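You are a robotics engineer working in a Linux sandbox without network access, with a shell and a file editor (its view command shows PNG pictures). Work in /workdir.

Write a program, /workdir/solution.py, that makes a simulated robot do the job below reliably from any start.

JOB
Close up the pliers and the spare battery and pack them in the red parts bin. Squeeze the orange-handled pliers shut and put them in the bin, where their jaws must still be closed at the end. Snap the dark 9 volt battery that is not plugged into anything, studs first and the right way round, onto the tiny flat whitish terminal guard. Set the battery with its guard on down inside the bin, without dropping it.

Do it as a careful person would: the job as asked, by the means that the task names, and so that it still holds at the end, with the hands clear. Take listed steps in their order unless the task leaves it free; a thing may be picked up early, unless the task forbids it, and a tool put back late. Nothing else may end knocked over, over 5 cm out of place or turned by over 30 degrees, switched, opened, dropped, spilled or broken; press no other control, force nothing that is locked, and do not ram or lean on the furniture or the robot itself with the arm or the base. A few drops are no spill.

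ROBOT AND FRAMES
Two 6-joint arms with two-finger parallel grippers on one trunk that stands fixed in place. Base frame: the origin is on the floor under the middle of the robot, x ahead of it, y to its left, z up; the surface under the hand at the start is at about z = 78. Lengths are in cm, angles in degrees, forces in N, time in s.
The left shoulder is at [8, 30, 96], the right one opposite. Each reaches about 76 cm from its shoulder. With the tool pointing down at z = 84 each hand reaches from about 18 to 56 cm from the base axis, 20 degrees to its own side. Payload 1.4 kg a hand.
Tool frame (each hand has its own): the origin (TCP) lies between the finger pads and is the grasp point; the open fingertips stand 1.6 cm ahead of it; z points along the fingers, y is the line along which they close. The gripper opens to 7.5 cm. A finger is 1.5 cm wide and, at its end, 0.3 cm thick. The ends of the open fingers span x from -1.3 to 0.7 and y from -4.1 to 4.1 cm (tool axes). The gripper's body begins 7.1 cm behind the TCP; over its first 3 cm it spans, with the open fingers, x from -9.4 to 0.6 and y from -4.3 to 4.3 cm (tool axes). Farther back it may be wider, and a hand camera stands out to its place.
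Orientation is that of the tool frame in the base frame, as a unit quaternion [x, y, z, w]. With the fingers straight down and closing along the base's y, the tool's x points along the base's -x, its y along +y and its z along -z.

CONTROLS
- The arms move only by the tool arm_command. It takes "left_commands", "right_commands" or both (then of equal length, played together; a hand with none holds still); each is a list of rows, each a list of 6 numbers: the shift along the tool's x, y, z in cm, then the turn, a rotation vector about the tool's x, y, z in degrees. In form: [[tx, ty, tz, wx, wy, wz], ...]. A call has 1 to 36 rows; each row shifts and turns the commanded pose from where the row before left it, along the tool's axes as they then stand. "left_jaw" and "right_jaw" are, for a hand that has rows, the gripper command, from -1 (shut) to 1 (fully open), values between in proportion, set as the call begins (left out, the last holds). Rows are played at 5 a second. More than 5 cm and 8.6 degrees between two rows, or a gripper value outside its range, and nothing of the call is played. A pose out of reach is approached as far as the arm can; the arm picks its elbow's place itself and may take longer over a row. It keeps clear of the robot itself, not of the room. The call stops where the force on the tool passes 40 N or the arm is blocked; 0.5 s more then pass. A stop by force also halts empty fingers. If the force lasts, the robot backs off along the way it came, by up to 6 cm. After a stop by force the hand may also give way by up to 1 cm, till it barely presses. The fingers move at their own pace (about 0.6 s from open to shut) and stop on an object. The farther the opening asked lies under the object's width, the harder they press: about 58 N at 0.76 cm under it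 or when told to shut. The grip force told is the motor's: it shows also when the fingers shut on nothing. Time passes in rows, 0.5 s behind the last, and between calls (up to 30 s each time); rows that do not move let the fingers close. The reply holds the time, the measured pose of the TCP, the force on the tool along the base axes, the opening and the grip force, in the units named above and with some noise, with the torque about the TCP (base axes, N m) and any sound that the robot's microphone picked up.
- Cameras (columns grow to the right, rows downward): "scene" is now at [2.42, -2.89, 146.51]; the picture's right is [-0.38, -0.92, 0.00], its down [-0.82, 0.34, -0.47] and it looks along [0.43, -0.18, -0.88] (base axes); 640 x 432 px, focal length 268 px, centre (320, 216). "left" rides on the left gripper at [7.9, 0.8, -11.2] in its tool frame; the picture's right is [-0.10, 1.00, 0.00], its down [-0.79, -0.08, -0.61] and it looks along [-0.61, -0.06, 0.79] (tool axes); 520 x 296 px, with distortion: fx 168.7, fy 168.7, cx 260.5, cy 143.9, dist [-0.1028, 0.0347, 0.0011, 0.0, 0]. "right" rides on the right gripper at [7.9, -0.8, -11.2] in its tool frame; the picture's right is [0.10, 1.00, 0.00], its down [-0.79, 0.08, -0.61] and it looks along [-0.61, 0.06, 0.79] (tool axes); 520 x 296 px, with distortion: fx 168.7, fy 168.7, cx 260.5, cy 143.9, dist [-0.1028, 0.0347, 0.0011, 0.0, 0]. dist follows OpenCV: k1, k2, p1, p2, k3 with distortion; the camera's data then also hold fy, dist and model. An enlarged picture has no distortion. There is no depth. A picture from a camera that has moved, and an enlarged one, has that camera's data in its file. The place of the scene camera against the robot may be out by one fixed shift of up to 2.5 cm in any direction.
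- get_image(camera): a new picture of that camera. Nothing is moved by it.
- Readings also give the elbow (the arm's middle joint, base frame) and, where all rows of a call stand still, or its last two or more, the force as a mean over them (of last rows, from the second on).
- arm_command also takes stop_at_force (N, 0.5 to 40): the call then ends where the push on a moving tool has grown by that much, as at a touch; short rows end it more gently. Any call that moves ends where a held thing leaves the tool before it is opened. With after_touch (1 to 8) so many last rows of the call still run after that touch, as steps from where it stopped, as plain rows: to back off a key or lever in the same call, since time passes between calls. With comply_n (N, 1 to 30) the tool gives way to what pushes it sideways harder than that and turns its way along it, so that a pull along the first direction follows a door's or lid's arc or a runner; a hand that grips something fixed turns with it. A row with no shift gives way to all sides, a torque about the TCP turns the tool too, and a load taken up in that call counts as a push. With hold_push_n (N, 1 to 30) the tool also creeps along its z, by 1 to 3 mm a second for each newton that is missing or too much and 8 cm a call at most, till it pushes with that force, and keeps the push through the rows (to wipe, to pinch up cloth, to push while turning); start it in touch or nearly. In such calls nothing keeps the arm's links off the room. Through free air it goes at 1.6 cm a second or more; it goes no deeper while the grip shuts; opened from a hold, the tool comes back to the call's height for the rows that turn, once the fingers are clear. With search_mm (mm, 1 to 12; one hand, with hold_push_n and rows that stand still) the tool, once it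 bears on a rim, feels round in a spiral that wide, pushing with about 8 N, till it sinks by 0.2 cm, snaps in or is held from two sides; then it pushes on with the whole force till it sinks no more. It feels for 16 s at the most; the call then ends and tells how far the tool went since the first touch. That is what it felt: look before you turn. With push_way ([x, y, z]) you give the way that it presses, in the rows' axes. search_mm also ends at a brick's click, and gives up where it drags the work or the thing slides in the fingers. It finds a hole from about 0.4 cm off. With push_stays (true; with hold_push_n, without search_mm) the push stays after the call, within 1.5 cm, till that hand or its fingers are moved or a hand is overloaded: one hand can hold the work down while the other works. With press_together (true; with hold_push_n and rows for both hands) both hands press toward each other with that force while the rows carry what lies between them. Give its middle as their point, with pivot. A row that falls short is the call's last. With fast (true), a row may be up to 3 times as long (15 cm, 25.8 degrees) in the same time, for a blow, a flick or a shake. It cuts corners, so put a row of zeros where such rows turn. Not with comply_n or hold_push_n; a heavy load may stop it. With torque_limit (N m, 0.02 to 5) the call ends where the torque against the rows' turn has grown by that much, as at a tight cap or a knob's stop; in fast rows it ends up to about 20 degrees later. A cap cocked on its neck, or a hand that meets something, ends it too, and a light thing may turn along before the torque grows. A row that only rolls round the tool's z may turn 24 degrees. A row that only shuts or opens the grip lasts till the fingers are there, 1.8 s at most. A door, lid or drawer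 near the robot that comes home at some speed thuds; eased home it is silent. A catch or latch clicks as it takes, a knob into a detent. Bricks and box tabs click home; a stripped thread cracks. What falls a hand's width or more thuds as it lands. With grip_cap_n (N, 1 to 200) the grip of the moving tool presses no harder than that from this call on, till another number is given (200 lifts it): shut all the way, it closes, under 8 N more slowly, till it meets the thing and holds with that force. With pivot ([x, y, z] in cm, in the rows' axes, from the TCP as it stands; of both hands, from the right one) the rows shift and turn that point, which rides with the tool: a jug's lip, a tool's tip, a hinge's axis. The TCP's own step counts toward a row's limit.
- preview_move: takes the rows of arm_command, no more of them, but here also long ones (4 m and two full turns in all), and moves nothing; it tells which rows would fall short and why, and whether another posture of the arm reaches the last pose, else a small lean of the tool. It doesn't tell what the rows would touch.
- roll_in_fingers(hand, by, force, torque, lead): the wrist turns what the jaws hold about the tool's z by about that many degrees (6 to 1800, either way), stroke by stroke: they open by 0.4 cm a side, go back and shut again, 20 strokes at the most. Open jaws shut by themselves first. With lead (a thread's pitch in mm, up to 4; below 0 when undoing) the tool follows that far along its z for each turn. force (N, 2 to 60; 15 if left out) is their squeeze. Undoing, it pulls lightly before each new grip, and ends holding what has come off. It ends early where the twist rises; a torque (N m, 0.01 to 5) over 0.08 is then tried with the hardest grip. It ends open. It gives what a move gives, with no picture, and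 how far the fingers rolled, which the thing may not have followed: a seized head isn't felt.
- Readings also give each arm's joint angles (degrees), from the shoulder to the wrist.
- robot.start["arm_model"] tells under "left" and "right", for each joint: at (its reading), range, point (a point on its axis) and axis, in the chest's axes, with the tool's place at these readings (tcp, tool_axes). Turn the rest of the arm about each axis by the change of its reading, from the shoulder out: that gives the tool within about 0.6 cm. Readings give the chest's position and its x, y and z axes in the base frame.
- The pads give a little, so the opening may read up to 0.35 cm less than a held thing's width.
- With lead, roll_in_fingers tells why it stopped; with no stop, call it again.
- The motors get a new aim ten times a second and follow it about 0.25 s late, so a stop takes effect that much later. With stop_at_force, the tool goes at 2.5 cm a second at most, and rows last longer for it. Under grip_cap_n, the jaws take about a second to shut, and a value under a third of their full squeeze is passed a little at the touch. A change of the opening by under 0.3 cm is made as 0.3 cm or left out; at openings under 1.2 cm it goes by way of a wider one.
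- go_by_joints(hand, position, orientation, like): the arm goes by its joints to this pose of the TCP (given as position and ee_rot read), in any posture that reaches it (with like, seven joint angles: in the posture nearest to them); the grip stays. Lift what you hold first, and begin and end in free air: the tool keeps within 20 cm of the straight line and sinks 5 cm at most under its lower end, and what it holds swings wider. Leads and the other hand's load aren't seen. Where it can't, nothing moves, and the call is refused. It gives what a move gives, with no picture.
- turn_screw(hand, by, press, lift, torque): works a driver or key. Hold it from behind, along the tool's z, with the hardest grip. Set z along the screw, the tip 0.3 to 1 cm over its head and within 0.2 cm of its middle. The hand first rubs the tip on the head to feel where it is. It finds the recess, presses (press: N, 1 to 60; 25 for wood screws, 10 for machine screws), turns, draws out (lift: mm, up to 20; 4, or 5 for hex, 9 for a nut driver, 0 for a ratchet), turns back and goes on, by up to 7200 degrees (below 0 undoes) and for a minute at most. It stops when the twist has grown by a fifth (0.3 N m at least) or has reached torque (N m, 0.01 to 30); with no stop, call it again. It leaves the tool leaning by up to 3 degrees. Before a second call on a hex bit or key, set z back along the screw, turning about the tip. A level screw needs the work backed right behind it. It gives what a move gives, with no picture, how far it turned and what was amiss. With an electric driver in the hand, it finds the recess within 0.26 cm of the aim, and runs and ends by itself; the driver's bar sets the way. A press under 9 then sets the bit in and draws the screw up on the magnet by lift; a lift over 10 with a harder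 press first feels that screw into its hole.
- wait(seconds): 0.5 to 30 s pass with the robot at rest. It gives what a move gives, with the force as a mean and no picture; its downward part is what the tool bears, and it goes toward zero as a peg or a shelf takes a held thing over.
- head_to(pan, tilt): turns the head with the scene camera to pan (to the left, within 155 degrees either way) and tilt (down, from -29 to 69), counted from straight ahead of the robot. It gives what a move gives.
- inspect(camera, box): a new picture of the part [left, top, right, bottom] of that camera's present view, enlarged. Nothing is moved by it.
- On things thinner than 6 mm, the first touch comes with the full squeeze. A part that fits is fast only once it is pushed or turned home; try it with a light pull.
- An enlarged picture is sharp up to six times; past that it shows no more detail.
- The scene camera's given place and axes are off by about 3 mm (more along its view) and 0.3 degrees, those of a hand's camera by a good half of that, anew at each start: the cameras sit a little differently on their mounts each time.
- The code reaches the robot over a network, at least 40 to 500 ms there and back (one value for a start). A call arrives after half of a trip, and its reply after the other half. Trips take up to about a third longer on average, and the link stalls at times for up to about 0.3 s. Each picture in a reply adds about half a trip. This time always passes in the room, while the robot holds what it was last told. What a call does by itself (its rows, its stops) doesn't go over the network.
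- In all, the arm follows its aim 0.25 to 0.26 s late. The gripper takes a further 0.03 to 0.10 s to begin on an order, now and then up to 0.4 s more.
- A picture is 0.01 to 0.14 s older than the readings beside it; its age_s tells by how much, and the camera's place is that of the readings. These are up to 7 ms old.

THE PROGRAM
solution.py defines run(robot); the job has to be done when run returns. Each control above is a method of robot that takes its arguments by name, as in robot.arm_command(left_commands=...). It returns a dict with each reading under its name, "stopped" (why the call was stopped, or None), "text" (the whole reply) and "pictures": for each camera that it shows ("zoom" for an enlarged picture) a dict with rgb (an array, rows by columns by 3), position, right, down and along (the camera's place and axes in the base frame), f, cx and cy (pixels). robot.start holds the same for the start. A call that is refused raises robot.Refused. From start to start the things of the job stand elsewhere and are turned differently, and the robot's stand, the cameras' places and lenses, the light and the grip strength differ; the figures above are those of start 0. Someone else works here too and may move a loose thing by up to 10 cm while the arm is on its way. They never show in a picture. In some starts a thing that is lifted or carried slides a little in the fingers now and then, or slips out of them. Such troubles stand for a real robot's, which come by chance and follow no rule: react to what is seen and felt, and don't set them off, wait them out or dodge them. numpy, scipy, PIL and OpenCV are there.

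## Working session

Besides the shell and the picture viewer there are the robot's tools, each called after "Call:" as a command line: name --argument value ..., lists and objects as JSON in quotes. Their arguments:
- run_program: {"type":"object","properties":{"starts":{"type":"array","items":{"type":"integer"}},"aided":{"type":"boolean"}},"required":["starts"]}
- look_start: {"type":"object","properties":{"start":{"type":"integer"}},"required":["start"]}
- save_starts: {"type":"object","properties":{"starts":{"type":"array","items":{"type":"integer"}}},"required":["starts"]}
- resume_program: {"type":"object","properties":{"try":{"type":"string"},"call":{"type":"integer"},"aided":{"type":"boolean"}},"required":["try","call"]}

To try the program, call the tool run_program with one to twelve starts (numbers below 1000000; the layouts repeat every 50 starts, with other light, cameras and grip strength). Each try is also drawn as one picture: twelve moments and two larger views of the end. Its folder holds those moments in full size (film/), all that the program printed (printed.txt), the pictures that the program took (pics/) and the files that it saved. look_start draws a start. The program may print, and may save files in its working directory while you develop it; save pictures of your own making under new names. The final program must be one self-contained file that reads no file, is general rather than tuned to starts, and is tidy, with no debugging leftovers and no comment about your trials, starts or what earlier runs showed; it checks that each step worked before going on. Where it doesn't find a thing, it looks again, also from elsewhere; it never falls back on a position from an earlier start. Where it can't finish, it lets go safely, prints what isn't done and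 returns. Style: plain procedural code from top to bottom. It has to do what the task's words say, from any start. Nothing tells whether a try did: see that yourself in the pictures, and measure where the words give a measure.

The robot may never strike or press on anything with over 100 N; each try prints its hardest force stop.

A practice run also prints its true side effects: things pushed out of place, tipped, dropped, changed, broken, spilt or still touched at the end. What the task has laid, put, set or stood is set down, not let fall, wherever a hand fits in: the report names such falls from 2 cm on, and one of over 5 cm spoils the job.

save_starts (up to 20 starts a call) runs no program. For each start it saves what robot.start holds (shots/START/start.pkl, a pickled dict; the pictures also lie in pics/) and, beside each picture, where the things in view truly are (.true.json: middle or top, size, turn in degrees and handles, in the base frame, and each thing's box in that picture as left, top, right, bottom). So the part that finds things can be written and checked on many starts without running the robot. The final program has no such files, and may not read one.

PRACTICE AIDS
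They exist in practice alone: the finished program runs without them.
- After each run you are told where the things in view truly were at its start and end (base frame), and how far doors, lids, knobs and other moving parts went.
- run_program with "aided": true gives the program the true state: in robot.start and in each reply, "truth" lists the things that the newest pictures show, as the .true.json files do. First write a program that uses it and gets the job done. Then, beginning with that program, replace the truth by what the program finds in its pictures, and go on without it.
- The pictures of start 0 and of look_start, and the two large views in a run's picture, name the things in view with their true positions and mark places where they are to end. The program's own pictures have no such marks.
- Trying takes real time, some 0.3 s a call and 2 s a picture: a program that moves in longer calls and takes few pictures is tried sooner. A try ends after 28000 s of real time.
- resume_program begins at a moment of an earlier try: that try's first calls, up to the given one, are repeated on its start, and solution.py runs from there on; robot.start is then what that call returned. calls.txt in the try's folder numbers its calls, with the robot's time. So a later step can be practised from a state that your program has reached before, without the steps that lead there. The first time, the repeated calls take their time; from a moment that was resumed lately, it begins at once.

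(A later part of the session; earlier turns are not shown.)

```bash
cd /workdir; wc -l src/*.py dev.py; cat src/a_shapes.py src/b_plan.py
```

```text
  239 src/a_shapes.py
  280 src/b_plan.py
  244 src/c_sight.py
  117 src/d_motion.py
   82 src/e_look.py
  179 src/f_job.py
   84 dev.py
 1225 total
"""Squeezes the pliers shut and packs them in the red bin, then snaps the spare battery onto its guard and packs it too.

Poses are 4 x 4 matrices in cm. The things are found by fitting their outlines to the pictures. The hands do not lie
quite where their readings say, so before each close move a hand's own camera is used to set its readings right.
"""
import functools
import itertools

import cv2
import numpy as np
from numpy.linalg import inv, norm
from scipy.spatial import ConvexHull
from scipy.spatial.transform import Rotation

TABLE = 78.0
FULL_GAP = 7.5
SIDE = {"left": 1, "right": -1}

link = {}       # the robot and its newest readings
cameras = {}    # for each camera: its whole view; for a hand's camera, as seen from the tool
error = {}      # for each hand: the shift and turn from its reading to where it is seen to be
wanted = {}     # for each hand: the reading that it was last sent to
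aim = {}        # for each hand: the pose that its motors are told, which its soft joints stay short of
things = {}     # for each thing: its pose
state = {}      # what else is known of the things
held = {}       # the thing that is carried: its name, the hand, its pose in the tool frame and the fingers' gap
dice = np.random.default_rng(0)


class Trouble(Exception):
    """A step did not work."""


# ---------------------------------------------------------------- poses

def turn(axes, degrees):
    return Rotation.from_euler(axes, degrees, degrees=True).as_matrix()


def rotation(vector):
    return Rotation.from_rotvec(vector, degrees=True).as_matrix()


def rotation_vector(axes):
    return Rotation.from_matrix(axes).as_rotvec(degrees=True)


def frame(place=(0, 0, 0), axes=np.eye(3)):
    place, axes = np.asarray(place, float), np.asarray(axes)
    pose = np.zeros(np.broadcast_shapes(place.shape[:-1], axes.shape[:-2]) + (4, 4))
    pose[..., :3, :3], pose[..., :3, 3], pose[..., 3, 3] = axes, place, 1
    return pose


def apply(pose, points):
    points = np.asarray(points, float)
    if points.ndim == 1:
        return pose[..., :3, :3] @ points + pose[..., :3, 3]
    return points @ np.swapaxes(pose[..., :3, :3], -1, -2) + pose[..., None, :3, 3]


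def moved(pose, shift):
    return frame(pose[..., :3, 3] + shift, pose[..., :3, :3])


def raised(pose, height):
    return moved(pose, np.multiply.outer(height, (0, 0, 1)))


def turned(pose, axes, about):
    return frame(about - axes @ about, axes) @ pose


def squared(pose, way, about):
    """The pose, turned till the nearest of its axes lies along the way."""
    shares = way @ pose[:3, :3]
    nearest = abs(shares).argmax()
    return turned(pose, Rotation.align_vectors(way, pose[:3, nearest] * np.sign(shares[nearest]))[0].as_matrix(), about)


def difference(pose, other):
    """The shift and the rotation vector that lead from one pose to the other."""
    return other[..., :3, 3] - pose[..., :3, 3], rotation_vector(other[..., :3, :3] @ inv(pose[..., :3, :3]))


def between(pose, other, share):
    shift, angle = difference(pose, other)
    return frame(pose[:3, 3] + np.multiply.outer(share, shift), rotation(np.multiply.outer(share, angle)) @ pose[:3, :3])


def pointing(yaw, pitch=0.0):
    """Tool axes with the fingers down, the hand's camera looking toward yaw, the fingers swung that way by pitch."""
    return turn("z", yaw) @ np.diag([-1.0, 1, -1]) @ turn("y", -pitch)


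# ---------------------------------------------------------------- shapes

GREY, RED, DARK, GRIP, GRIP_ON_RED = range(5)       # the colour cue that sets a piece off from its surroundings
CUES = np.array([(-0.5, -0.5, 1), (1, -1.6, 0.3), (-0.33, -0.33, -0.33), (0, -1, 0), (0, 1, -1)], "f4") / 255
CIRCLE = [(np.cos(a), np.sin(a)) for a in np.arange(16) * np.pi / 8]
BIN_FLOOR = 0.4
GUARD_TOP = 0.4
STUD_PITCH = 0.635
PLIERS_OPEN = 30


def block(xs, ys, zs):
    return np.array(list(itertools.product(xs, ys, zs)), float)


def rounded_block(xs, ys, zs, radius):
    corners = block(xs, ys, zs)
    signs = np.sign(corners - corners.mean(0))
    ways = block((0, 1), (0, 1), (0, 1))[1:]
    ways /= norm(ways, axis=1)[:, None]
    return (corners[:, None] + signs[:, None] * (ways - 1) * radius).reshape(-1, 3)


def disc(x, y, radius, zs):
    return np.array([(x + radius * c, y + radius * s, z) for c, s in CIRCLE for z in zs])


def piece(corners, cue=None, spacing=0.5):
    """A convex piece. Each point along its edges comes with the edge's way and the normals of the two faces there."""
    hull = ConvexHull(corners)
    normals, edges = hull.equations[:, :3], []
    for k, face in enumerate(hull.simplices):
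        for i, other in enumerate(hull.neighbors[k]):
            if k < other and normals[k] @ normals[other] < 0.9999:
                a, b = corners[np.delete(face, i)]
                count = round(norm(b - a) / spacing)
                edges += [(a + (b - a) * (j + 0.5) / count, (b - a) / norm(b - a), normals[k], normals[other]) for j in range(count)]
    return {"corners": corners[hull.vertices], "planes": np.unique(hull.equations.round(5), axis=0),
            "edges": np.reshape(edges, (-1, 4, 3)), "cue": cue}


def shape(pieces, spacing=1.0):
    """A body made of convex pieces, with points spread over it about that far apart."""
    points = np.vstack([part["corners"] for part in pieces] + [part["edges"][:, 0] for part in pieces])
    outermost = (points @ block(*[(-1, 0, 1)] * 3).T).argmax(0)
    points = points[np.union1d(outermost, np.unique(np.round(points / spacing * 2), axis=0, return_index=True)[1])]
    drawn = [part for part in pieces if part["cue"] is not None] or pieces
    return {"pieces": pieces, "points": points, "middle": (points.min(0) + points.max(0)) / 2, "size": norm(np.ptp(points, axis=0)),
            "edges": np.vstack([part["edges"] for part in drawn]),
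            "cues": np.concatenate([[part["cue"]] * len(part["edges"]) for part in drawn])}


@functools.cache
def pliers_shape(opening, face):
    """Origin under the pivot, x toward the jaws. The curved handle lies toward +y, or with face -1 toward -y."""
    curved = [(-0.6, 1.3, 2.5), (-1.7, 0.35, 3.35), (-2.8, 0.35, 3.42), (-4.6, 1.2, 3.48), (-7, 1.52, 3.92), (-10, 1.72, 4.18),
              (-12, 1.75, 3.92), (-13.3, 1.65, 3.5), (-14.05, 1.9, 3.0), (-14.35, 2.3, 2.55)]
    straight = [(-1.6, 1.1, 2.3), (-2, 0.65, 2.9), (-3.2, 0.27, 3.24), (-5.3, 0.58, 2.67), (-11.5, 0.27, 2.6), (-13.5, 0.42, 2.44),
                (-14.7, 0.65, 2.2), (-15.2, 1.0, 1.85), (-15.4, 1.3, 1.55)]
    jaw = np.array([(x, y, z) for x, y in [(0.5, -1.55), (2, -1.5), (4, -1.15), (5.95, -0.5), (5.95, 0), (0.5, 0)] for z in (0.45, 1.35)])
    pieces = [piece(disc(0, 0, 1.25, (0.3, 1.5)))]
    for sections, side in ((curved, face), (straight, -face)):
        rings = [[(x, (inner + outer + (outer - inner) * c) / 2, 0.9 + min(0.4 * (outer - inner), 0.9) * s) for c, s in CIRCLE]
                 for x, inner, outer in sections]
        half = [(np.array(a + b), GRIP) for a, b in zip(rings, rings[1:])] + [(jaw, GREY), (block((-1.7, 0.2), (0, 1.6), (0.6, 1.2)), None)]
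        pieces += [piece(corners * [1, side, 1] @ turn("z", side * opening / 2), cue, 0.4) for corners, cue in half]
    return shape(pieces, 2.0)


@functools.cache
def bin_shape():
    """Origin under the middle, the low front wall toward -y."""
    pieces = []
    for xs, ys, height in (((-1, -0.96), (-1, 1), 12.5), ((0.96, 1), (-1, 1), 12.5), ((-1, 1), (0.96, 1), 12.5),
                           ((-1, 1), (-1, -0.97), 6.15), ((-1, 1), (-1, 1), BIN_FLOOR)):
        corners = block(xs, ys, (0, height))
        corners[:, :2] *= [7.0, 11.3] + corners[:, 2:] * 0.036
        pieces.append(piece(corners, RED, 0.4))
    return shape(pieces)


def guard_plate(top):
    return piece(rounded_block((-1.5, 1.5), (-1, 1), (top - GUARD_TOP, top), 0.04), GREY, 0.08)


@functools.cache
def guard_shape():
    """Origin under the middle, the ring toward +x and the small stud toward -x."""
    return shape([guard_plate(GUARD_TOP), piece(block((-1, 1), (-0.35, 0.35), (0.3, 0.6)))])


@functools.cache
def battery_shape(guarded):
    """Origin between the ends of the studs, the small one toward +x; the case has a grey band at that end."""
    pieces = [piece(rounded_block((-1.3, 1.3), (-0.85, 0.85), (0.25, 4.65), 0.1), GREY, 0.1),
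              piece(block((-1.26, 1.26), (-0.83, 0.83), (1.2, 4.6)), DARK, 0.1), piece(block((-1, 0.9), (-0.35, 0.35), (0, 0.3)))]
    return shape(pieces + [guard_plate(0)] * guarded)


def shape_of(name):
    if name == "pliers":
        return pliers_shape(state["opening"], state["face"])
    if name == "battery":
        return battery_shape(state["guarded"])
    return bin_shape() if name == "bin" else guard_shape()


def hand_shape(hand, gap):
    return gripper_shape(SIDE[hand], round(gap * 5) / 5)


@functools.cache
def gripper_shape(side, gap):
    """In the tool frame: the fingers, the gripper's body, the wrist, the camera and its stalk."""
    tip = block((-0.8, 0.6), (0, 0.3), (1.6,))
    middle = np.array([(0.7, 0, -1.5), (-3.4, 0, -1.5), (-3.4, 0.6, -1.5), (0.7, 0.9, -1.5)])
    root = block((-9.5, 0.8), (0, 2.3), (-5.3, -7.1))
    parts = [(np.vstack(pair) + [0, gap / 2, 0]) * [1, way, 1] for pair in ((tip, middle), (middle, root)) for way in (1, -1)]
    parts += [block((-9.6, 0.8), (-4.3, 4.3), (-8.5, -5.8)), block((-9.4, -7), (-1.5, 1.5), (-11.3, -8.5)),
              disc(-4.4, 0, 3, (-8.5, -21))[np.arange(32) % 4 < 2],
              block((-1.1, 1.1), (-1.1, 1.1), (-1.1, 1.1)) @ turn("y", 38) + [8.7, 0.85 * side, -12.0],
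              np.vstack([block((x,), (y - 0.4, y + 0.4), (-12.3, -11.4)) for x, y in ((-1.5, 0), (7.5, 0.8 * side))])]
    return shape([piece(corners, spacing=1.0) for corners in parts])


def middle_of(name, pose):
    return apply(pose, shape_of(name)["middle"])


def lowest(poses, points):
    return (poses[..., 2, :3] @ points.T).min(-1) + poses[..., 2, 3]


def resting(name, poses, floor=TABLE):
    return raised(poses, floor - lowest(poses, shape_of(name)["points"]))


def in_bin(name, pose):
    return name != "bin" and "bin" in things and (abs(apply(inv(things["bin"]), middle_of(name, pose))[:2]) < (7, 11.3)).all()


def levelled(name, pose):
    """The nearest pose in which the thing rests on one of its sides."""
    return resting(name, squared(pose, (0, 0, 1), middle_of(name, pose)), TABLE + BIN_FLOOR * in_bin(name, pose))


# ---------------------------------------------------------------- the arms

UPPER_ARM, FOREARM, ELBOW_STRAIGHT, WRIST, HAND, OFFSET = 26.4, 25.23, 13.76, 7.4, 16.63, 4.4
LEAST_BEND = 14     # degrees; a straighter arm cannot be steered finely
LEVEL_TOOL = np.array([[0, 0, 1.0], [0, 1, 0], [-1, 0, 0]])


def shoulder(hand):
    return np.array([6.0, 30 * SIDE[hand], 96])


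def as_seen(hand, pose):
    shift, axes = error[hand]
    return frame(pose[..., :3, 3] + shift, axes @ pose[..., :3, :3])


def as_read(hand, pose):
    shift, axes = error[hand]
    return frame(pose[..., :3, 3] - shift, axes.T @ pose[..., :3, :3])


def reading(hand):
    return frame(link[hand + "_position"], Rotation.from_quat(link[hand + "_ee_rot"]).as_matrix())


def tool(hand):
    return as_seen(hand, reading(hand))


def gap_of(hand):
    return link[hand + "_finger_gap"]


def joints(hand, poses):
    """The six joint angles that come nearest to tool poses, and how many degrees they keep from the arm's limits."""
    poses = as_read(hand, poses.reshape(-1, 4, 4))
    wrist = apply(poses, (-OFFSET, 0, -HAND)) - shoulder(hand)
    swing = np.degrees(np.arctan2(wrist[:, 1], wrist[:, 0]))
    axes = turn("z", -swing[:, None]) @ poses[:, :3, :3]
    dip, slant = np.arctan2(-axes[:, 2, 2], axes[:, 0, 2]), np.arcsin(np.clip(axes[:, 1, 2], -1, 1))
    out = np.hypot(wrist[:, 0], wrist[:, 1]) - 2 - WRIST * np.cos(dip)
    up = wrist[:, 2] + WRIST * np.sin(dip)
    span = np.hypot(out, up)
    bend = np.arccos(np.clip((span ** 2 - UPPER_ARM ** 2 - FOREARM ** 2) / (2 * UPPER_ARM * FOREARM), -1, np.cos(np.radians(LEAST_BEND))))
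    lean = 90 - np.degrees(np.arctan2(up, out) + np.arctan2(FOREARM * np.sin(bend), UPPER_ARM + FOREARM * np.cos(bend)))
    elbow = np.degrees(bend) + ELBOW_STRAIGHT
    dip, slant = np.degrees(dip), np.degrees(slant)
    rest = np.swapaxes(turn("YZ", np.c_[dip, slant]) @ LEVEL_TOOL, 1, 2) @ axes
    q = np.c_[swing, lean, elbow, dip - lean - elbow + 90, slant, np.degrees(np.arctan2(rest[:, 1, 0], rest[:, 0, 0]))]
    slack = [(UPPER_ARM + FOREARM - span) * 6, lean + 40, 165 - elbow, 88 - abs(q[:, 3]), 80 - abs(slant), 118 - abs(q[:, 5])]
    return q, np.min(slack, axis=0)


def tool_poses(hand, q):
    """The tool poses for rows of joint angles."""
    swing, lean, elbow, flex, slant, roll = q.reshape(-1, 6).T
    dip = lean + elbow - 90 + flex
    falls = np.radians([lean - 90, lean + elbow - 90 - ELBOW_STRAIGHT, dip])
    lengths = np.array([UPPER_ARM, FOREARM, WRIST])
    out, up = 2 + lengths @ np.cos(falls), -lengths @ np.sin(falls)
    wrist = shoulder(hand) + np.c_[out * np.cos(np.radians(swing)), out * np.sin(np.radians(swing)), up]
    axes = turn("ZYZ", np.c_[swing, dip, slant]) @ LEVEL_TOOL @ turn("z", roll[:, None])
    return as_seen(hand, frame(wrist + axes @ [OFFSET, 0, HAND], axes))


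def parked(hand):
    """Out of the head's view and the other arm's way, with the hand's camera toward the middle of the table."""
    return as_seen(hand, frame((36, 38 * SIDE[hand], 99), pointing(-45 * SIDE[hand], 35)))


def other_hand(hand):
    return "left" if hand == "right" else "right"


# ---------------------------------------------------------------- room to move

AMPLE = 3.0         # cm of room that are as good as any more
HOVER = 4.0         # cm above its goal from which a hand goes straight down
PLAY_TO_GRIP, PLAY_TO_LEAVE = 1.6, 0.7      # cm by which the fingers stand wider than the thing
BIN_WALLS = [((-7.5, -11.75, 0), (-6.9, 11.75, 12.5)), ((6.9, -11.75, 0), (7.5, 11.75, 12.5)),
             ((-7.5, 11.3, 0), (7.5, 11.75, 12.5)), ((-7.5, 10.4, 10.5), (7.5, 11.75, 12.5)),
             ((-7.5, -11.75, 0), (7.5, -10.75, 6.2))]


def boxes_of(name, pose):
    """Boxes (pose, low corner, high corner) that enclose a thing."""
    if name == "bin":
        return [(pose, low, high) for low, high in BIN_WALLS]
    if name == "pliers":
        boxes = []
        for side, length, width in ((state["face"], 14.4, 4.2), (-state["face"], 15.4, 3.0)):
            half = pose @ frame(axes=turn("z", -side * state["opening"] / 2))
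            for corners in (block((-length, -0.5), (0, side * width), (0, 1.8)), block((-0.5, 6), (0, -side * 1.6), (0, 1.4))):
                boxes.append((half, corners.min(0), corners.max(0)))
        return boxes
    return [(pose, shape_of(name)["points"].min(0), shape_of(name)["points"].max(0))]


def obstacles(hand, *left_out):
    boxes = [box for name, pose in things.items() if name not in left_out for box in boxes_of(name, pose)]
    return boxes + [(parked(other_hand(hand)), (-13, -8, -35), (12, 8, 3))]


def distance(poses, points, boxes):
    """For each pose, how near the points that ride with it come to the boxes."""
    poses = poses.reshape(-1, 4, 4)
    near = np.full(len(poses), 2 * AMPLE)
    points = np.vstack([points.T, np.ones(len(points))]).astype("f4")
    bounds = block(*zip(points[:3].min(1), points[:3].max(1)))
    for pose, low, high in boxes:
        local = inv(moved(pose, pose[:3, :3] @ np.add(low, high) / 2)) @ poses
        half = (np.subtract(high, low) / 2).astype("f4")
        around = apply(local, bounds)
        close = np.flatnonzero((np.maximum(around.min(1), -around.max(1)) - half).max(1) < near)
        for some in np.array_split(close, len(close) // 100 + 1):
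            out = abs(local[some, :3].astype("f4") @ points) - half[:, None]
            gaps = np.sqrt((np.maximum(out, 0) ** 2).sum(1)) + np.minimum(out.max(1), 0)
            near[some] = np.minimum(near[some], gaps.min(1))
    return near


def slack_as_room(slack):
    return (slack - 1) / 4


def room_to_work(hand, poses, gap, boxes):
    """The room that the hand has at these poses and above them; only its fingertips may come near the table."""
    points = hand_shape(hand, gap)["points"]
    poses = np.concatenate([poses, raised(poses, HOVER / 2)])
    room = np.minimum(lowest(poses, points[points[:, 2] < -3]) - TABLE, slack_as_room(joints(hand, poses)[1]))
    room[room > -2] = np.minimum(room[room > -2], distance(poses[room > -2], points, boxes))
    return np.minimum(room.reshape(2, -1).min(0), AMPLE)


def room_to_pass(hand, poses):
    """The room that the hand and its load have at these poses."""
    points = hand_shape(hand, gap_of(hand))["points"]
    if held:
        points = np.vstack([points, apply(held["pose"], shape_of(held["name"])["points"])])
    return np.minimum(distance(poses, points, obstacles(hand, held.get("name"))), lowest(poses, points) - TABLE + 0.5)


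def route(hand, goal):
    """A way for the hand: even moves of the joints through two turning points, which are shifted till there is room."""
    ends = np.array([tool(hand), goal])
    first, last = joints(hand, ends)[0]
    stations = np.r_[np.linspace(0, 1, 8, endpoint=False), np.linspace(1, 2, 14, endpoint=False), np.linspace(2, 3, 9)]
    tries = np.zeros((32, 2, 6))
    tries[:, :, 2] = list(itertools.product((0, 4, 8, 12), repeat=2)) * 2
    outward = ends[:, :3, 3] - shoulder(hand)
    tries[16:, :, 3:] = np.cross(outward / norm(outward, axis=1)[:, None], (0, 0, 1.5)) * tries[16:, :, 2:3]
    for spread in np.geomspace(3, 0.4, 14):
        offsets = tries.reshape(-1, 6)
        around = np.tile(ends, (len(tries), 1, 1))
        q, slack = joints(hand, frame(around[:, :3, 3] + offsets[:, :3], rotation(offsets[:, 3:]) @ around[:, :3, :3]))
        corners = np.concatenate([np.tile(first, (len(tries), 1, 1)), q.reshape(-1, 2, 6), np.tile(last, (len(tries), 1, 1))], 1)
        poses = tool_poses(hand, blend(stations) @ corners)
        room = np.c_[room_to_pass(hand, poses).reshape(len(tries), -1), slack_as_room(slack).reshape(-1, 2)]
        tight = np.exp(-2 * np.maximum(room, 0)) - 4 * np.minimum(room, 0)
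        cost = tight[:, 1:].max(1) + 3 * tight.mean(1) + 0.001 * norm(tries * [1, 1, 1, 0.4, 0.4, 0.4], axis=2).sum(1)
        best = cost.argmin()
        way, least = corners[best], room[best, 2:].min()
        if least > AMPLE - 0.5:
            break
        changes = dice.normal(size=tries.shape) * (dice.random(tries.shape) < 0.3) * [1, 1, 1, 3, 3, 2] * spread
        tries = tries[best] + changes * (np.arange(len(tries)) > 0)[:, None, None]
    return tool_poses(hand, blend(np.linspace(0, 3, 601)) @ way), least


def blend(stations):
    return np.maximum(1 - abs(stations[:, None] - np.arange(4)), 0)


# ---------------------------------------------------------------- where to grip and where to put

def grips_of(name):
    """Ways to grip a thing: the hand, the tool's pose in the thing's frame, the width between the fingers and a dislike."""
    if name == "jaws":
        holds = [((ahead, 0, 0.9), 0.8, yaw, 4.2, (4.2 - ahead) / 4) for ahead in (4.2, 3.2) for yaw in (0, 180)]
    elif name == "pliers":
        holds = [((-4, 0.1 * state["face"], 0.9), 0.9, yaw, 6.5, 0) for yaw in (0, 180)]
    elif name == "guard":
        holds = [((0, 0, 0.2), 1.4, yaw + skew, 2 + yaw % 180 / 90 + abs(skew) / 20, abs(skew) / 60)
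                 for yaw in range(0, 360, 90) for skew in (-20, 0, 20)]
    else:
        holds = [((0, 0, 3.85), 0.85, yaw, 2.6 if yaw % 180 else 1.7, 0) for yaw in range(0, 360, 90)]
    return [(hand, frame(point - pointing(yaw, pitch) @ (-0.1, 0, depth), pointing(yaw, pitch)), width, dislike + abs(pitch - 15) / 200)
            for hand in SIDE for point, depth, yaw, width, dislike in holds for pitch in range(-20, 51, 10)]


def present_grip():
    return [(held["hand"], inv(held["pose"]), held["gap"], 0)] if held else []


def on_floor(poses, floor=TABLE):
    """The tool poses, raised where the fingertips would lie under the floor."""
    return raised(poses, np.maximum(floor - lowest(poses, block((-0.8, 0.6), (0,), (1.6,))), 0))


def rooms(name, poses, grips, left_out=(), play=PLAY_TO_GRIP):
    """The room for each grip (rows) with the thing at each of the poses (columns), and the fingers open by so much more."""
    boxes = {hand: obstacles(hand, name, *left_out) for hand in {grip[0] for grip in grips}}
    return np.array([room_to_work(hand, on_floor(poses @ grip), min(width + play, FULL_GAP), boxes[hand])
                     for hand, grip, width, _ in grips])


def goals_in_bin(name):
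    """For each grip the best pose that is found for the thing on the bin's floor, and what the pose itself is worth.

    The pliers point toward the arm that will bring the battery, since there is room for that beside their jaws.
    """
    body, boxes, goals = shape_of(name), obstacles("left", name), []
    spread, steepest = ((2, 0.1, 6, 15, 2), 33) if name == "pliers" else ((3, 5, 60, 6, 6), 13)
    ways = (np.sign(things["bin"][0, 0] * (things["bin"][1, 3] - 6)) * 90,) if name == "pliers" else (-90, 90)
    for grip in grips_of(name) + present_grip():
        tries = dice.normal(size=(120, 5)) * spread + np.outer(dice.choice(ways, 120), (0, 0, 1, 0, 0))
        for shrink in np.geomspace(0.6, 0.1, 9):
            poses = frame(np.clip(tries[:, :3], (-5, -9, 0), (5, 9, 0)), turn("ZXY", tries[:, 2:])) @ frame(-body["middle"])
            poses = resting(name, things["bin"] @ poses, TABLE + BIN_FLOOR)
            tilt = norm(tries[:, 3:], axis=1)
            own = enough(distance(poses, body["points"], boxes) + 0.3) - 0.3 * (tilt / steepest) ** 2 - np.maximum(tilt - steepest, 0)
            worth = own + enough(rooms(name, poses, [grip], play=PLAY_TO_LEAVE)[0])
            best = np.argsort(-worth)[:4]
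            if worth[best[0]] < -60 * shrink:
                break
            tries = np.vstack([tries[best], np.repeat(tries[best], 12, axis=0) + dice.normal(size=(48, 5)) * spread * shrink])
        goals.append((poses[best[0]], own[best[0]]))
    return [np.array(column) for column in zip(*goals)]


def free_around(points):
    """How much free table there is around the places under the points."""
    cells = np.clip(np.round((points[..., :2] - GRID[0, 0, :2]) * 4).astype(int), 0, np.array(GRID.shape[:2]) - 1)
    return state["free"][cells[..., 0], cells[..., 1]]


def goals_on_table(name):
    """Poses for the thing on free table, and what they are worth."""
    places = GRID[::12, ::12][state["free"][::12, ::12] > 3.5]
    places = places[norm(places[:, :2] - (38, 0), axis=1).argsort()[:80]]
    turns = frame(axes=turn("z", np.arange(0, 360, 30.0)[:, None])) @ frame(-shape_of(name)["middle"])
    poses = resting(name, (frame(places)[:, None] @ turns).reshape(-1, 4, 4))
    poses = poses[free_around(apply(poses, shape_of(name)["points"])).min(1) > 1]
    poses = poses[distance(poses, shape_of(name)["points"], obstacles("left", name)) > 2]
    return poses, -norm(middle_of(name, poses) - middle_of(name, things[name]), axis=1) / 200


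def choose(name, goals, left_out=()):
    """The hand, grip, width and pose for the next move of a thing toward one of the goals, and whether that ends there.

    Where no grip has room both here and at a goal, the move ends on the table, where the thing can be gripped anew.
    """
    poses, own = goals
    grips = grips_of(name)
    now = present_grip() or grips
    dislikes, dislike_now = (np.array([grip[3:] for grip in some]) for some in (grips, now))
    here = np.full((1, 1), AMPLE) if held else rooms(name, things[name][None], grips)
    there = rooms(name, poses, now, left_out, PLAY_TO_LEAVE)
    worth = enough(here) + enough(there) + own - dislike_now
    grip, goal = np.unravel_index(worth.argmax(), worth.shape)
    best, least, move = worth[grip, goal], min(here[grip, 0], there[grip, goal]), (*now[grip][:3], poses[goal], True)
    stops, nearness = goals_on_table(name)
    if least < 1.5 and len(stops):
        at_stop = rooms(name, stops, grips)
        at_goal = rooms(name, poses, grips, left_out, PLAY_TO_LEAVE) if held else there
        onward = (enough(at_stop) + (enough(at_goal) + own).max(1)[:, None] - dislikes).max(0)
        worth = enough(here) + enough(rooms(name, stops, now) if held else at_stop) - dislike_now + onward + nearness - 0.25
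        grip, stop = np.unravel_index(worth.argmax(), worth.shape)
        if worth[grip, stop] > best:
            best, move = worth[grip, stop], (*now[grip][:3], stops[stop], False)
    if best < enough(-0.4):
        raise Trouble(f"no hand has room to move the {name}")
    return move


def enough(room):
    """What so much room is worth: the first centimetre counts most."""
    return -1.5 * np.exp(-np.maximum(room, 0)) + 9 * np.minimum(room, 0)
```

```bash
cd /workdir; cat src/c_sight.py src/d_motion.py
```

```text
# ---------------------------------------------------------------- pictures

GRID = block(np.arange(12, 84, 0.25), np.arange(-60, 60, 0.25), (TABLE,)).reshape(288, 480, 3)
ON_TABLE = np.eye(3)
HALF_TURN = frame(axes=turn("z", 180))


def as_view(picture, correction):
    pose = frame(picture["position"], Rotation.from_matrix(np.c_[picture["right"], picture["down"], picture["along"]]).as_matrix())
    return {"rgb": picture["rgb"], "pose": correction @ pose, "f": picture["f"], "centre": np.array([picture["cx"], picture["cy"]])}


def project(view, points):
    local = (points - view["pose"][:3, 3]) @ view["pose"][:3, :3]
    return view["centre"] + view["f"] * local[..., :2] / np.maximum(local[..., 2:], 0.1)


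def whole_view(camera):
    return cameras[camera] if camera == "scene" else dict(cameras[camera], pose=tool(camera) @ cameras[camera]["pose"])


def picture(camera, points, margin=0.0):
    """An enlarged picture of the part of the view in which the points lie, with so many cm around them."""
    whole = whole_view(camera)
    size = np.array(whole["rgb"].shape[1::-1])
    pixels = np.clip(project(whole, points), 0, size)
    extent = np.ptp(pixels, axis=0) + 2 * margin * whole["f"] / norm(points - whole["pose"][:3, 3], axis=1).min()
    half = size / 2 * np.clip((extent / size).max(), 1 / 6, 1)
    middle = np.clip((pixels.min(0) + pixels.max(0)) / 2, half, size - half)
    box = [int(round(value)) for value in np.r_[middle - half, middle + half]]
    correction = frame((0, 0, state["head error"])) if camera == "scene" else tool(camera) @ inv(reading(camera))
    return dict(as_view(link["robot"].inspect(camera=camera, box=box)["pictures"]["zoom"], correction), camera=camera)


def picture_of(camera, name, margin):
    return picture(camera, apply(things[name], shape_of(name)["points"]), margin)


def pierced(eye, points, pose, planes, margin=0.0, beyond=False):
    """Whether the lines of sight to the points pass through a convex piece, before the points or also beyond them."""
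    normals = planes[:, :3] @ pose[:3, :3].T
    outside = normals @ (eye - pose[:3, 3]) + planes[:, 3] - margin
    rates = (points - eye) @ normals.T + 1e-9
    crossings = -outside / rates
    enter, leave = np.where(rates < 0, crossings, 0).max(1), np.where(rates > 0, crossings, 9).min(1)
    return np.maximum(enter, 0) < (leave if beyond else np.minimum(leave, 1 - 0.6 / norm(points - eye, axis=1)))


def outline(view, name, pose, body=None):
    """The points of a thing's outline that the view shows, the ways out of the outline there and their colour cues."""
    body = body or shape_of(name)
    eye = view["pose"][:3, 3]
    points, ways, first, second = (body["edges"] @ pose[:3, :3].T).transpose(1, 0, 2)
    points = points + pose[:3, 3]
    rays = points - eye
    out = np.cross(rays, ways)
    pixels = project(view, points)
    keep = ((rays * first).sum(1) * (rays * second).sum(1) < 0) & (norm(out, axis=1) > 0.3 * norm(rays, axis=1))
    keep &= (pixels > 4).all(1) & (pixels < np.array(view["rgb"].shape[1::-1]) - 5).all(1)
    out = out[keep] * (np.sign((out * (first + second)).sum(1)) / (norm(out, axis=1) + 1e-9))[keep, None]
    points, cues = points[keep], body["cues"][keep].astype(int)
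    hidden = np.any([pierced(eye, points + 0.05 * out, pose, part["planes"], beyond=True) for part in body["pieces"]], 0) & (cues != DARK)
    for other in set(things) - {name}:
        for part in shape_of(other)["pieces"]:
            hidden |= pierced(eye, points, things[other], part["planes"], 0.2, beyond=other != "bin")
            if other == "bin" and name == "pliers":
                cues[(cues == GRIP) & pierced(eye, points, things[other], part["planes"], beyond=True)] = GRIP_ON_RED
    if view["camera"] != "scene":
        for part in hand_shape(view["camera"], gap_of(view["camera"]))["pieces"][:5]:
            hidden |= pierced(eye, points, tool(view["camera"]), part["planes"], 0.2, beyond=True)
    return points[~hidden], out[~hidden], cues[~hidden]


def across(view, out):
    """The outline's normals in the picture."""
    normals = out @ view["pose"][:3, :2]
    return normals / norm(normals, axis=1)[:, None]


def contrast(view, blur, pixels, normals, cues):
    """How much each point's cue falls from inside to outside, at each of its places in the picture."""
    result = np.zeros(pixels.shape[:2], "f4")
    for cue in np.unique(cues):
        if (cue, blur) not in view:
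            smooth = cv2.GaussianBlur(view["rgb"] @ CUES[cue], (0, 0), blur)
            view[cue, blur] = np.dstack([cv2.Sobel(smooth, -1, way, 1 - way, ksize=1) for way in (1, 0)]) * (-1.25 * blur)
        slopes = cv2.remap(view[cue, blur], pixels[cues == cue].astype("f4"), None, cv2.INTER_LINEAR)
        result[cues == cue] = (slopes * normals[cues == cue, None]).sum(2)
    return result


def pixels_per_cm(view, name, pose):
    return view["f"] / norm(middle_of(name, pose) - view["pose"][:3, 3])


def search(view, name, poses, reach, axes=ON_TABLE):
    """Slides the thing from each of the poses along the first two axes. Gives how well its outline fits at best, and where."""
    scale = pixels_per_cm(view, name, poses[0])
    step = max(2 / scale, reach / 14)
    shifts = block(*[np.arange(-(reach // step), reach // step + 1) * step] * 2, (0,)) @ axes.T
    best = -1, poses[0]
    for pose in poses:
        points, out, cues = outline(view, name, pose)
        if len(points) > 20:
            points, out, cues = (values[::len(points) // 70 + 1] for values in (points, out, cues))
            falls = contrast(view, min(round(step * scale), 8), project(view, points[:, None] + shifts), across(view, out), cues)
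            scores = np.clip(falls, -0.03, 0.12).mean(0)
            if scores.max() > best[0]:
                best = scores.max(), moved(pose, shifts[scores.argmax()])
    return best


def fit(view, name, pose, spread, prior=None, axes=ON_TABLE, about=None):
    """Pulls the outline onto the picture's edges. Gives the share of it that then lies on an edge, and the pose.

    spread tells how far the pose may be from the prior along the axes and round them (about a point), in cm and degrees.
    """
    prior, stiffness = pose if prior is None else prior, np.array(spread, float) ** -2
    about = middle_of(name, prior) if about is None else about
    extent = min(shape_of(name)["size"] * pixels_per_cm(view, name, pose), 500)
    leeway = max(1.5, extent / 125)
    for span in np.geomspace(max(extent / 16, 6), 2 * leeway, 8):
        points, out, cues = outline(view, name, pose)
        if len(points) < 25:
            return 0.0, pose
        normals, trials = across(view, out), np.linspace(-span, span, 41)
        falls = contrast(view, 1.2 if span < 10 else 2, project(view, points)[:, None] + normals[:, None] * trials[:, None], normals, cues)
        best = (falls * (1 - 0.4 * (trials / span) ** 2)).argmax(1)
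        peaks = falls[np.arange(len(points)), best]
        lobes = np.maximum(falls - 0.6 * peaks[:, None], 0) * (abs(trials - trials[best, None]) < 3)
        offsets = lobes @ trials / (lobes.sum(1) + 1e-9)
        middle = apply(pose @ inv(prior), about)
        gains = view["f"] / ((points - view["pose"][:3, 3]) @ view["pose"][:3, 2]) / norm(out @ view["pose"][:3, :2], axis=1)
        effects = gains[:, None] * np.c_[out @ axes, np.radians(np.cross(points - middle, out) @ axes)]
        away = np.r_[(middle - about) @ axes, difference(prior, pose)[1] @ axes]
        change, noise = np.zeros(6), span / 4
        for _ in range(6):
            weights = np.clip(peaks / 0.1, 0, 1) ** 2 / (1 + ((offsets - effects @ change) / noise) ** 2) ** 2 / noise ** 2 / 4
            change = np.linalg.solve(effects.T * weights @ effects + np.diag(stiffness), effects.T * weights @ offsets - stiffness * away)
        pose = moved(turned(pose, rotation(axes @ change[3:]), middle), axes @ change[:3])
    return np.mean((abs(offsets - effects @ change) < leeway) & (peaks > 0.03)), pose


def spun(name, pose, angles, axis=(0, 0, 1)):
    return [turned(pose, rotation(np.multiply(axis, angle)), middle_of(name, pose)) for angle in angles]


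# ---------------------------------------------------------------- finding the things

def from_above(view, height):
    """Maps over the table's grid, at that height, of where the view shows each colour."""
    rgb = cv2.remap(view["rgb"], project(view, GRID + (0, 0, height)).astype("f4"), None, cv2.INTER_LINEAR) + 6.0
    red, green, blue = rgb.transpose(2, 0, 1)
    wood = np.median(rgb[(red > 1.15 * green) & (red < 1.9 * green) & (green > 1.35 * blue)], axis=0)
    shown = rgb.sum(2) > 18
    red, green, blue = np.log(rgb / wood).transpose(2, 0, 1)
    warm, cool = red - green, blue - green
    return {"wood": (abs(warm) < 0.25) & (cool < 0.4) & (red > -0.8), "bin": warm > 0.3,
            "pliers": (warm > 0.3) & (cool < 0.4) & (red > 0), "battery": (red < -0.75) & (warm < 0.25) & shown,
            "guard": (blue > 0.55) & (cool > 0.4) & (warm < 0)}


def blurred(mask, cm):
    return cv2.GaussianBlur(mask.astype("f4"), (0, 0), cm * 4)


def likely_places(view, name):
    """Places where the view shows a patch of the thing's colour and size that is no other known thing, the likeliest first."""
    height, size = {"bin": (6, 6), "pliers": (1, 4), "battery": (2.3, 1), "guard": (0.3, 0.8)}[name]
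    colours = from_above(view, height)
    score = blurred(colours[name], size)
    if name in ("battery", "guard"):
        score -= 1.5 * blurred(~colours["wood"] & ~colours["bin"], 3)
    peaks = (score == cv2.dilate(score, np.ones((8 * int(size + 1) + 1,) * 2))) & (score > 0.03)
    places = GRID[peaks][np.argsort(GRID[peaks][:, 0] / 200 - score[peaks])]
    known = [(things[other], shape_of(other)) for other in set(things) - {"bin"}]
    for pose, body in known + [(tool(hand), hand_shape(hand, gap_of(hand))) for hand in SIDE if name != "bin"]:
        for part in body["pieces"][:5 if body["size"] > 25 else None]:
            places = places[~pierced(view["pose"][:3, 3], places + (0, 0, height), pose, part["planes"], 0.5, beyond=True)]
    return places[:3]


def fit_opening(view, pose, spread):
    """Fits the pliers with openings near the one believed, and keeps the best."""
    trials = []
    for state["opening"] in range(max(state["opening"] - 6, 0), min(state["opening"] + 6, PLIERS_OPEN) + 1, 3):
        trials.append((*fit(view, "pliers", pose, spread), state["opening"]))
    share, pose, state["opening"] = max(trials, key=lambda trial: trial[0] - trial[2] / 300)
    return share, pose


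def find(view, name):
    """Looks closely at the likely places for a thing, and keeps its pose if its outline fits at one of them."""
    things.pop(name, None)
    forms = [(state["opening"], state["face"], side) for side in ((0, 0), (90, 0), (0, 90), (180, 0))[:4 if name == "battery" else 1]]
    if name == "pliers":
        forms = [(opening, face, (0, 0)) for opening in (PLIERS_OPEN, PLIERS_OPEN // 2, 0) for face in (1, -1)]
    for place in likely_places(view, name):
        reach = {"bin": 5, "pliers": 5, "battery": 2, "guard": 1}[name]
        close = picture(view["camera"], place + block((0,), (0,), (0, 9 if name == "bin" else 2)), shape_of(name)["size"] / 2 + reach)
        trials = []
        for state["opening"], state["face"], side in forms:
            pose = levelled(name, frame(place, turn("xy", side)) @ frame(-shape_of(name)["middle"]))
            angles = range(-180, 0 if reach < 5 and 90 not in side else 180, 10 if reach < 5 else 6)
            pose = search(close, name, spun(name, pose, angles), reach)[1]
            trials.append((*fit(close, name, pose, (3, 3, 1.5 if name == "bin" else 0.3, 0.5, 0.5, 8)), state["opening"], state["face"]))
        share, pose, state["opening"], state["face"] = max(trials, key=lambda trial: trial[0])
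        if name == "pliers":
            share, pose = fit_opening(close, pose, (1, 1, 0.3, 0.5, 0.5, 4))
        if share > 0.6:
            if name == "bin" and view["camera"] == "scene":
                state["head error"] += TABLE - pose[2, 3]
            things[name] = levelled(name, pose)
            if name == "guard":
                find_ring(close)
            return


def face_on(view, pose, height, half=(1.3, 0.7)):
    """The brightness over a thing's face at that height of its frame, 20 cells to the cm, with its x along the rows."""
    cells = block(np.linspace(-half[0], half[0], round(40 * half[0]) + 1), np.linspace(-half[1], half[1], round(40 * half[1]) + 1), (height,))
    pixels = project(view, apply(pose, cells)).astype("f4").reshape(round(40 * half[0]) + 1, -1, 2)
    return cv2.remap(view["rgb"].mean(2, dtype="f4"), pixels, None, cv2.INTER_LINEAR)


def find_ring(view):
    """Turns the guard's frame so that its ring, which casts more shade than its small stud, lies toward +x."""
    face = face_on(view, things["guard"], GUARD_TOP + 0.1)
    shade = np.maximum(np.median(face) - face, 0) ** 2
    if shade[:len(face) // 2].sum() > shade[len(face) // 2:].sum():
        things["guard"] = things["guard"] @ HALF_TURN


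def map_free_table(view):
    """Keeps, for each place on the grid, how far it is from the table's edge and from all that is not part of the job."""
    wood = cv2.morphologyEx(from_above(view, 0)["wood"].astype("u1"), cv2.MORPH_OPEN, np.ones((9, 9)))
    top = cv2.fillConvexPoly(np.zeros_like(wood), cv2.convexHull(cv2.findNonZero(wood)), 1)
    free = cv2.morphologyEx(wood, cv2.MORPH_CLOSE, np.ones((3, 3))).ravel() > 0
    for name in set(things) - {"bin"}:
        for part in shape_of(name)["pieces"]:
            free[~free] = pierced(view["pose"][:3, 3], GRID.reshape(-1, 3)[~free], things[name], part["planes"], 1.5, beyond=True)
    state["free"] = cv2.distanceTransform(free.reshape(top.shape) * top, cv2.DIST_L2, 5) / 4


# ---------------------------------------------------------------- moving

def note(reply):
    link.update({"heard": None}, **reply)
    if held:
        things[held["name"]] = tool(held["hand"]) @ held["pose"]


def apart(pose, other):
    """How far apart poses are, in cm, with 2.5 degrees counted as a cm."""
    shift, angle = difference(pose, other)
    return np.maximum(norm(shift, axis=-1), norm(angle, axis=-1) / 2.5)


def setting_out(hand):
    """Where the hand is, leaving out that part of its lag which only large turns of the joints would make good."""
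    def lag(poses):
        return np.concatenate(difference(as_seen(hand, wanted[hand]), poses), -1) * (1, 1, 1, 0.25, 0.25, 0.25)

    q = joints(hand, as_seen(hand, wanted[hand]))[0]
    effects = lag(tool_poses(hand, q + np.eye(6))) - lag(tool_poses(hand, q))
    return as_read(hand, tool_poses(hand, q + np.linalg.solve(effects @ effects.T + 0.007 * np.eye(6), effects @ lag(tool(hand))))[0])


def strain(hand):
    return aim[hand][:3, 3] - reading(hand)[:3, 3]


def command(hand, poses):
    """Moves the hand's aim by the steps from where the hand is through the poses."""
    way = [setting_out(hand)]
    for pose in as_read(hand, tool_poses(hand, joints(hand, poses)[0])):
        count = int(apart(way[-1], pose) / 3) + 1
        way += list(between(way[-1], pose, np.arange(1, count + 1) / count))
    steps = inv(way[:-1]) @ way[1:]
    note(link["robot"].arm_command(**{hand + "_commands": np.c_[steps[:, :3, 3], rotation_vector(steps[:, :3, :3])].tolist()}))
    aim[hand], wanted[hand] = (reading(hand),) * 2 if link["stopped"] else (aim[hand] @ inv(way[0]) @ way[-1], way[-1])
    if held.get("hand") == hand and gap_of(hand) < held["gap"] - 1:
        name = held["name"]
        held.clear()
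        raise Trouble(f"the {name} slipped out of the fingers")
    if link["stopped"]:
        raise Trouble(link["stopped"])


def set_gap(hand, gap, force=200):
    note(link["robot"].arm_command(**{hand + "_commands": [[0.0] * 6], hand + "_jaw": 2 * gap / FULL_GAP - 1}, grip_cap_n=force))
    note(link["robot"].wait(seconds=0.5))


def follow(hand, path, carefully, watch=False):
    """Goes along a path, watching the bin if told so; carefully, in short steps and no further if the hand is held up."""
    length = np.r_[0, np.cumsum(apart(path[:-1], path[1:]))]
    step, rows = (0.6, 2) if carefully else (2, 7)
    marks = path[np.searchsorted(length, np.linspace(0, length[-1], int(length[-1] / step) + 2)[1:] - 1e-6)]
    before = strain(hand)
    for count, first in enumerate(range(0, len(marks), rows)):
        command(hand, marks[first:first + rows])
        if carefully and norm(strain(hand) - before) > 3:
            command(hand, moved(tool(hand), before - strain(hand)))
            raise Trouble(f"the {hand} hand was held up")
        if watch and (count % 3 == 2 or not carefully):
            sight_bin(hand, 1.0 if carefully else 2.5)


def settle(hand, goal, tolerance=0.15):
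    for _ in range(4):
        if apart(tool(hand), goal) > tolerance:
            command(hand, goal)


def rise(hand, height=HOVER):
    follow(hand, raised(tool(hand), np.linspace(0, height, 50)), carefully=True)


def lower(hand, goal, beyond=0.0):
    """Goes straight down to the goal, or so far beyond it, unless the hand meets something. Gives the least height over the goal."""
    free, limit = strain(hand)[2], 2.0
    while (height := tool(hand)[2, 3] - goal[2, 3]) > 0.07 - beyond:
        step = min(0.6 if height > 1.5 else 0.3, height + beyond)
        command(hand, raised(goal, height - step))
        if height - (tool(hand)[2, 3] - goal[2, 3]) > max(0.5 * step, 0.08):
            free, limit = strain(hand)[2], 0.8
        elif free - strain(hand)[2] > limit:
            height = tool(hand)[2, 3] - goal[2, 3]
            command(hand, raised(goal, height + 0.7 * (free - strain(hand)[2])))
            break
    return height


def travel(hand, goal):
    """Takes the hand to the goal. Before a tight last stretch it looks anew; it gives up there if its load has slid."""
    for last_stretch in (False, True):
        path, least = route(hand, goal)
        room = room_to_pass(hand, path[::10])
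        if least < min(room[0], 0) - 0.5:
            raise Trouble(f"the {hand} hand has no free way")
        roomy = np.flatnonzero(room > 2) * 10
        start, end = (len(path), len(path)) if last_stretch or not len(roomy) else (roomy[0], roomy[-1] + 1)
        if start > 0:
            follow(hand, path[:start + 1], carefully=True, watch=start == len(path))
        if end > start + 1:
            follow(hand, path[start:end], carefully=False, watch=end < len(path))
        if end == len(path):
            break
        if held.get("hand") == hand and check_grip() > 0.6:
            return False
    settle(hand, goal, 0.4)
    return True


def park(*hands):
    for hand in hands:
        if apart(tool(hand), parked(hand)) > 4:
            travel(hand, parked(hand))
```

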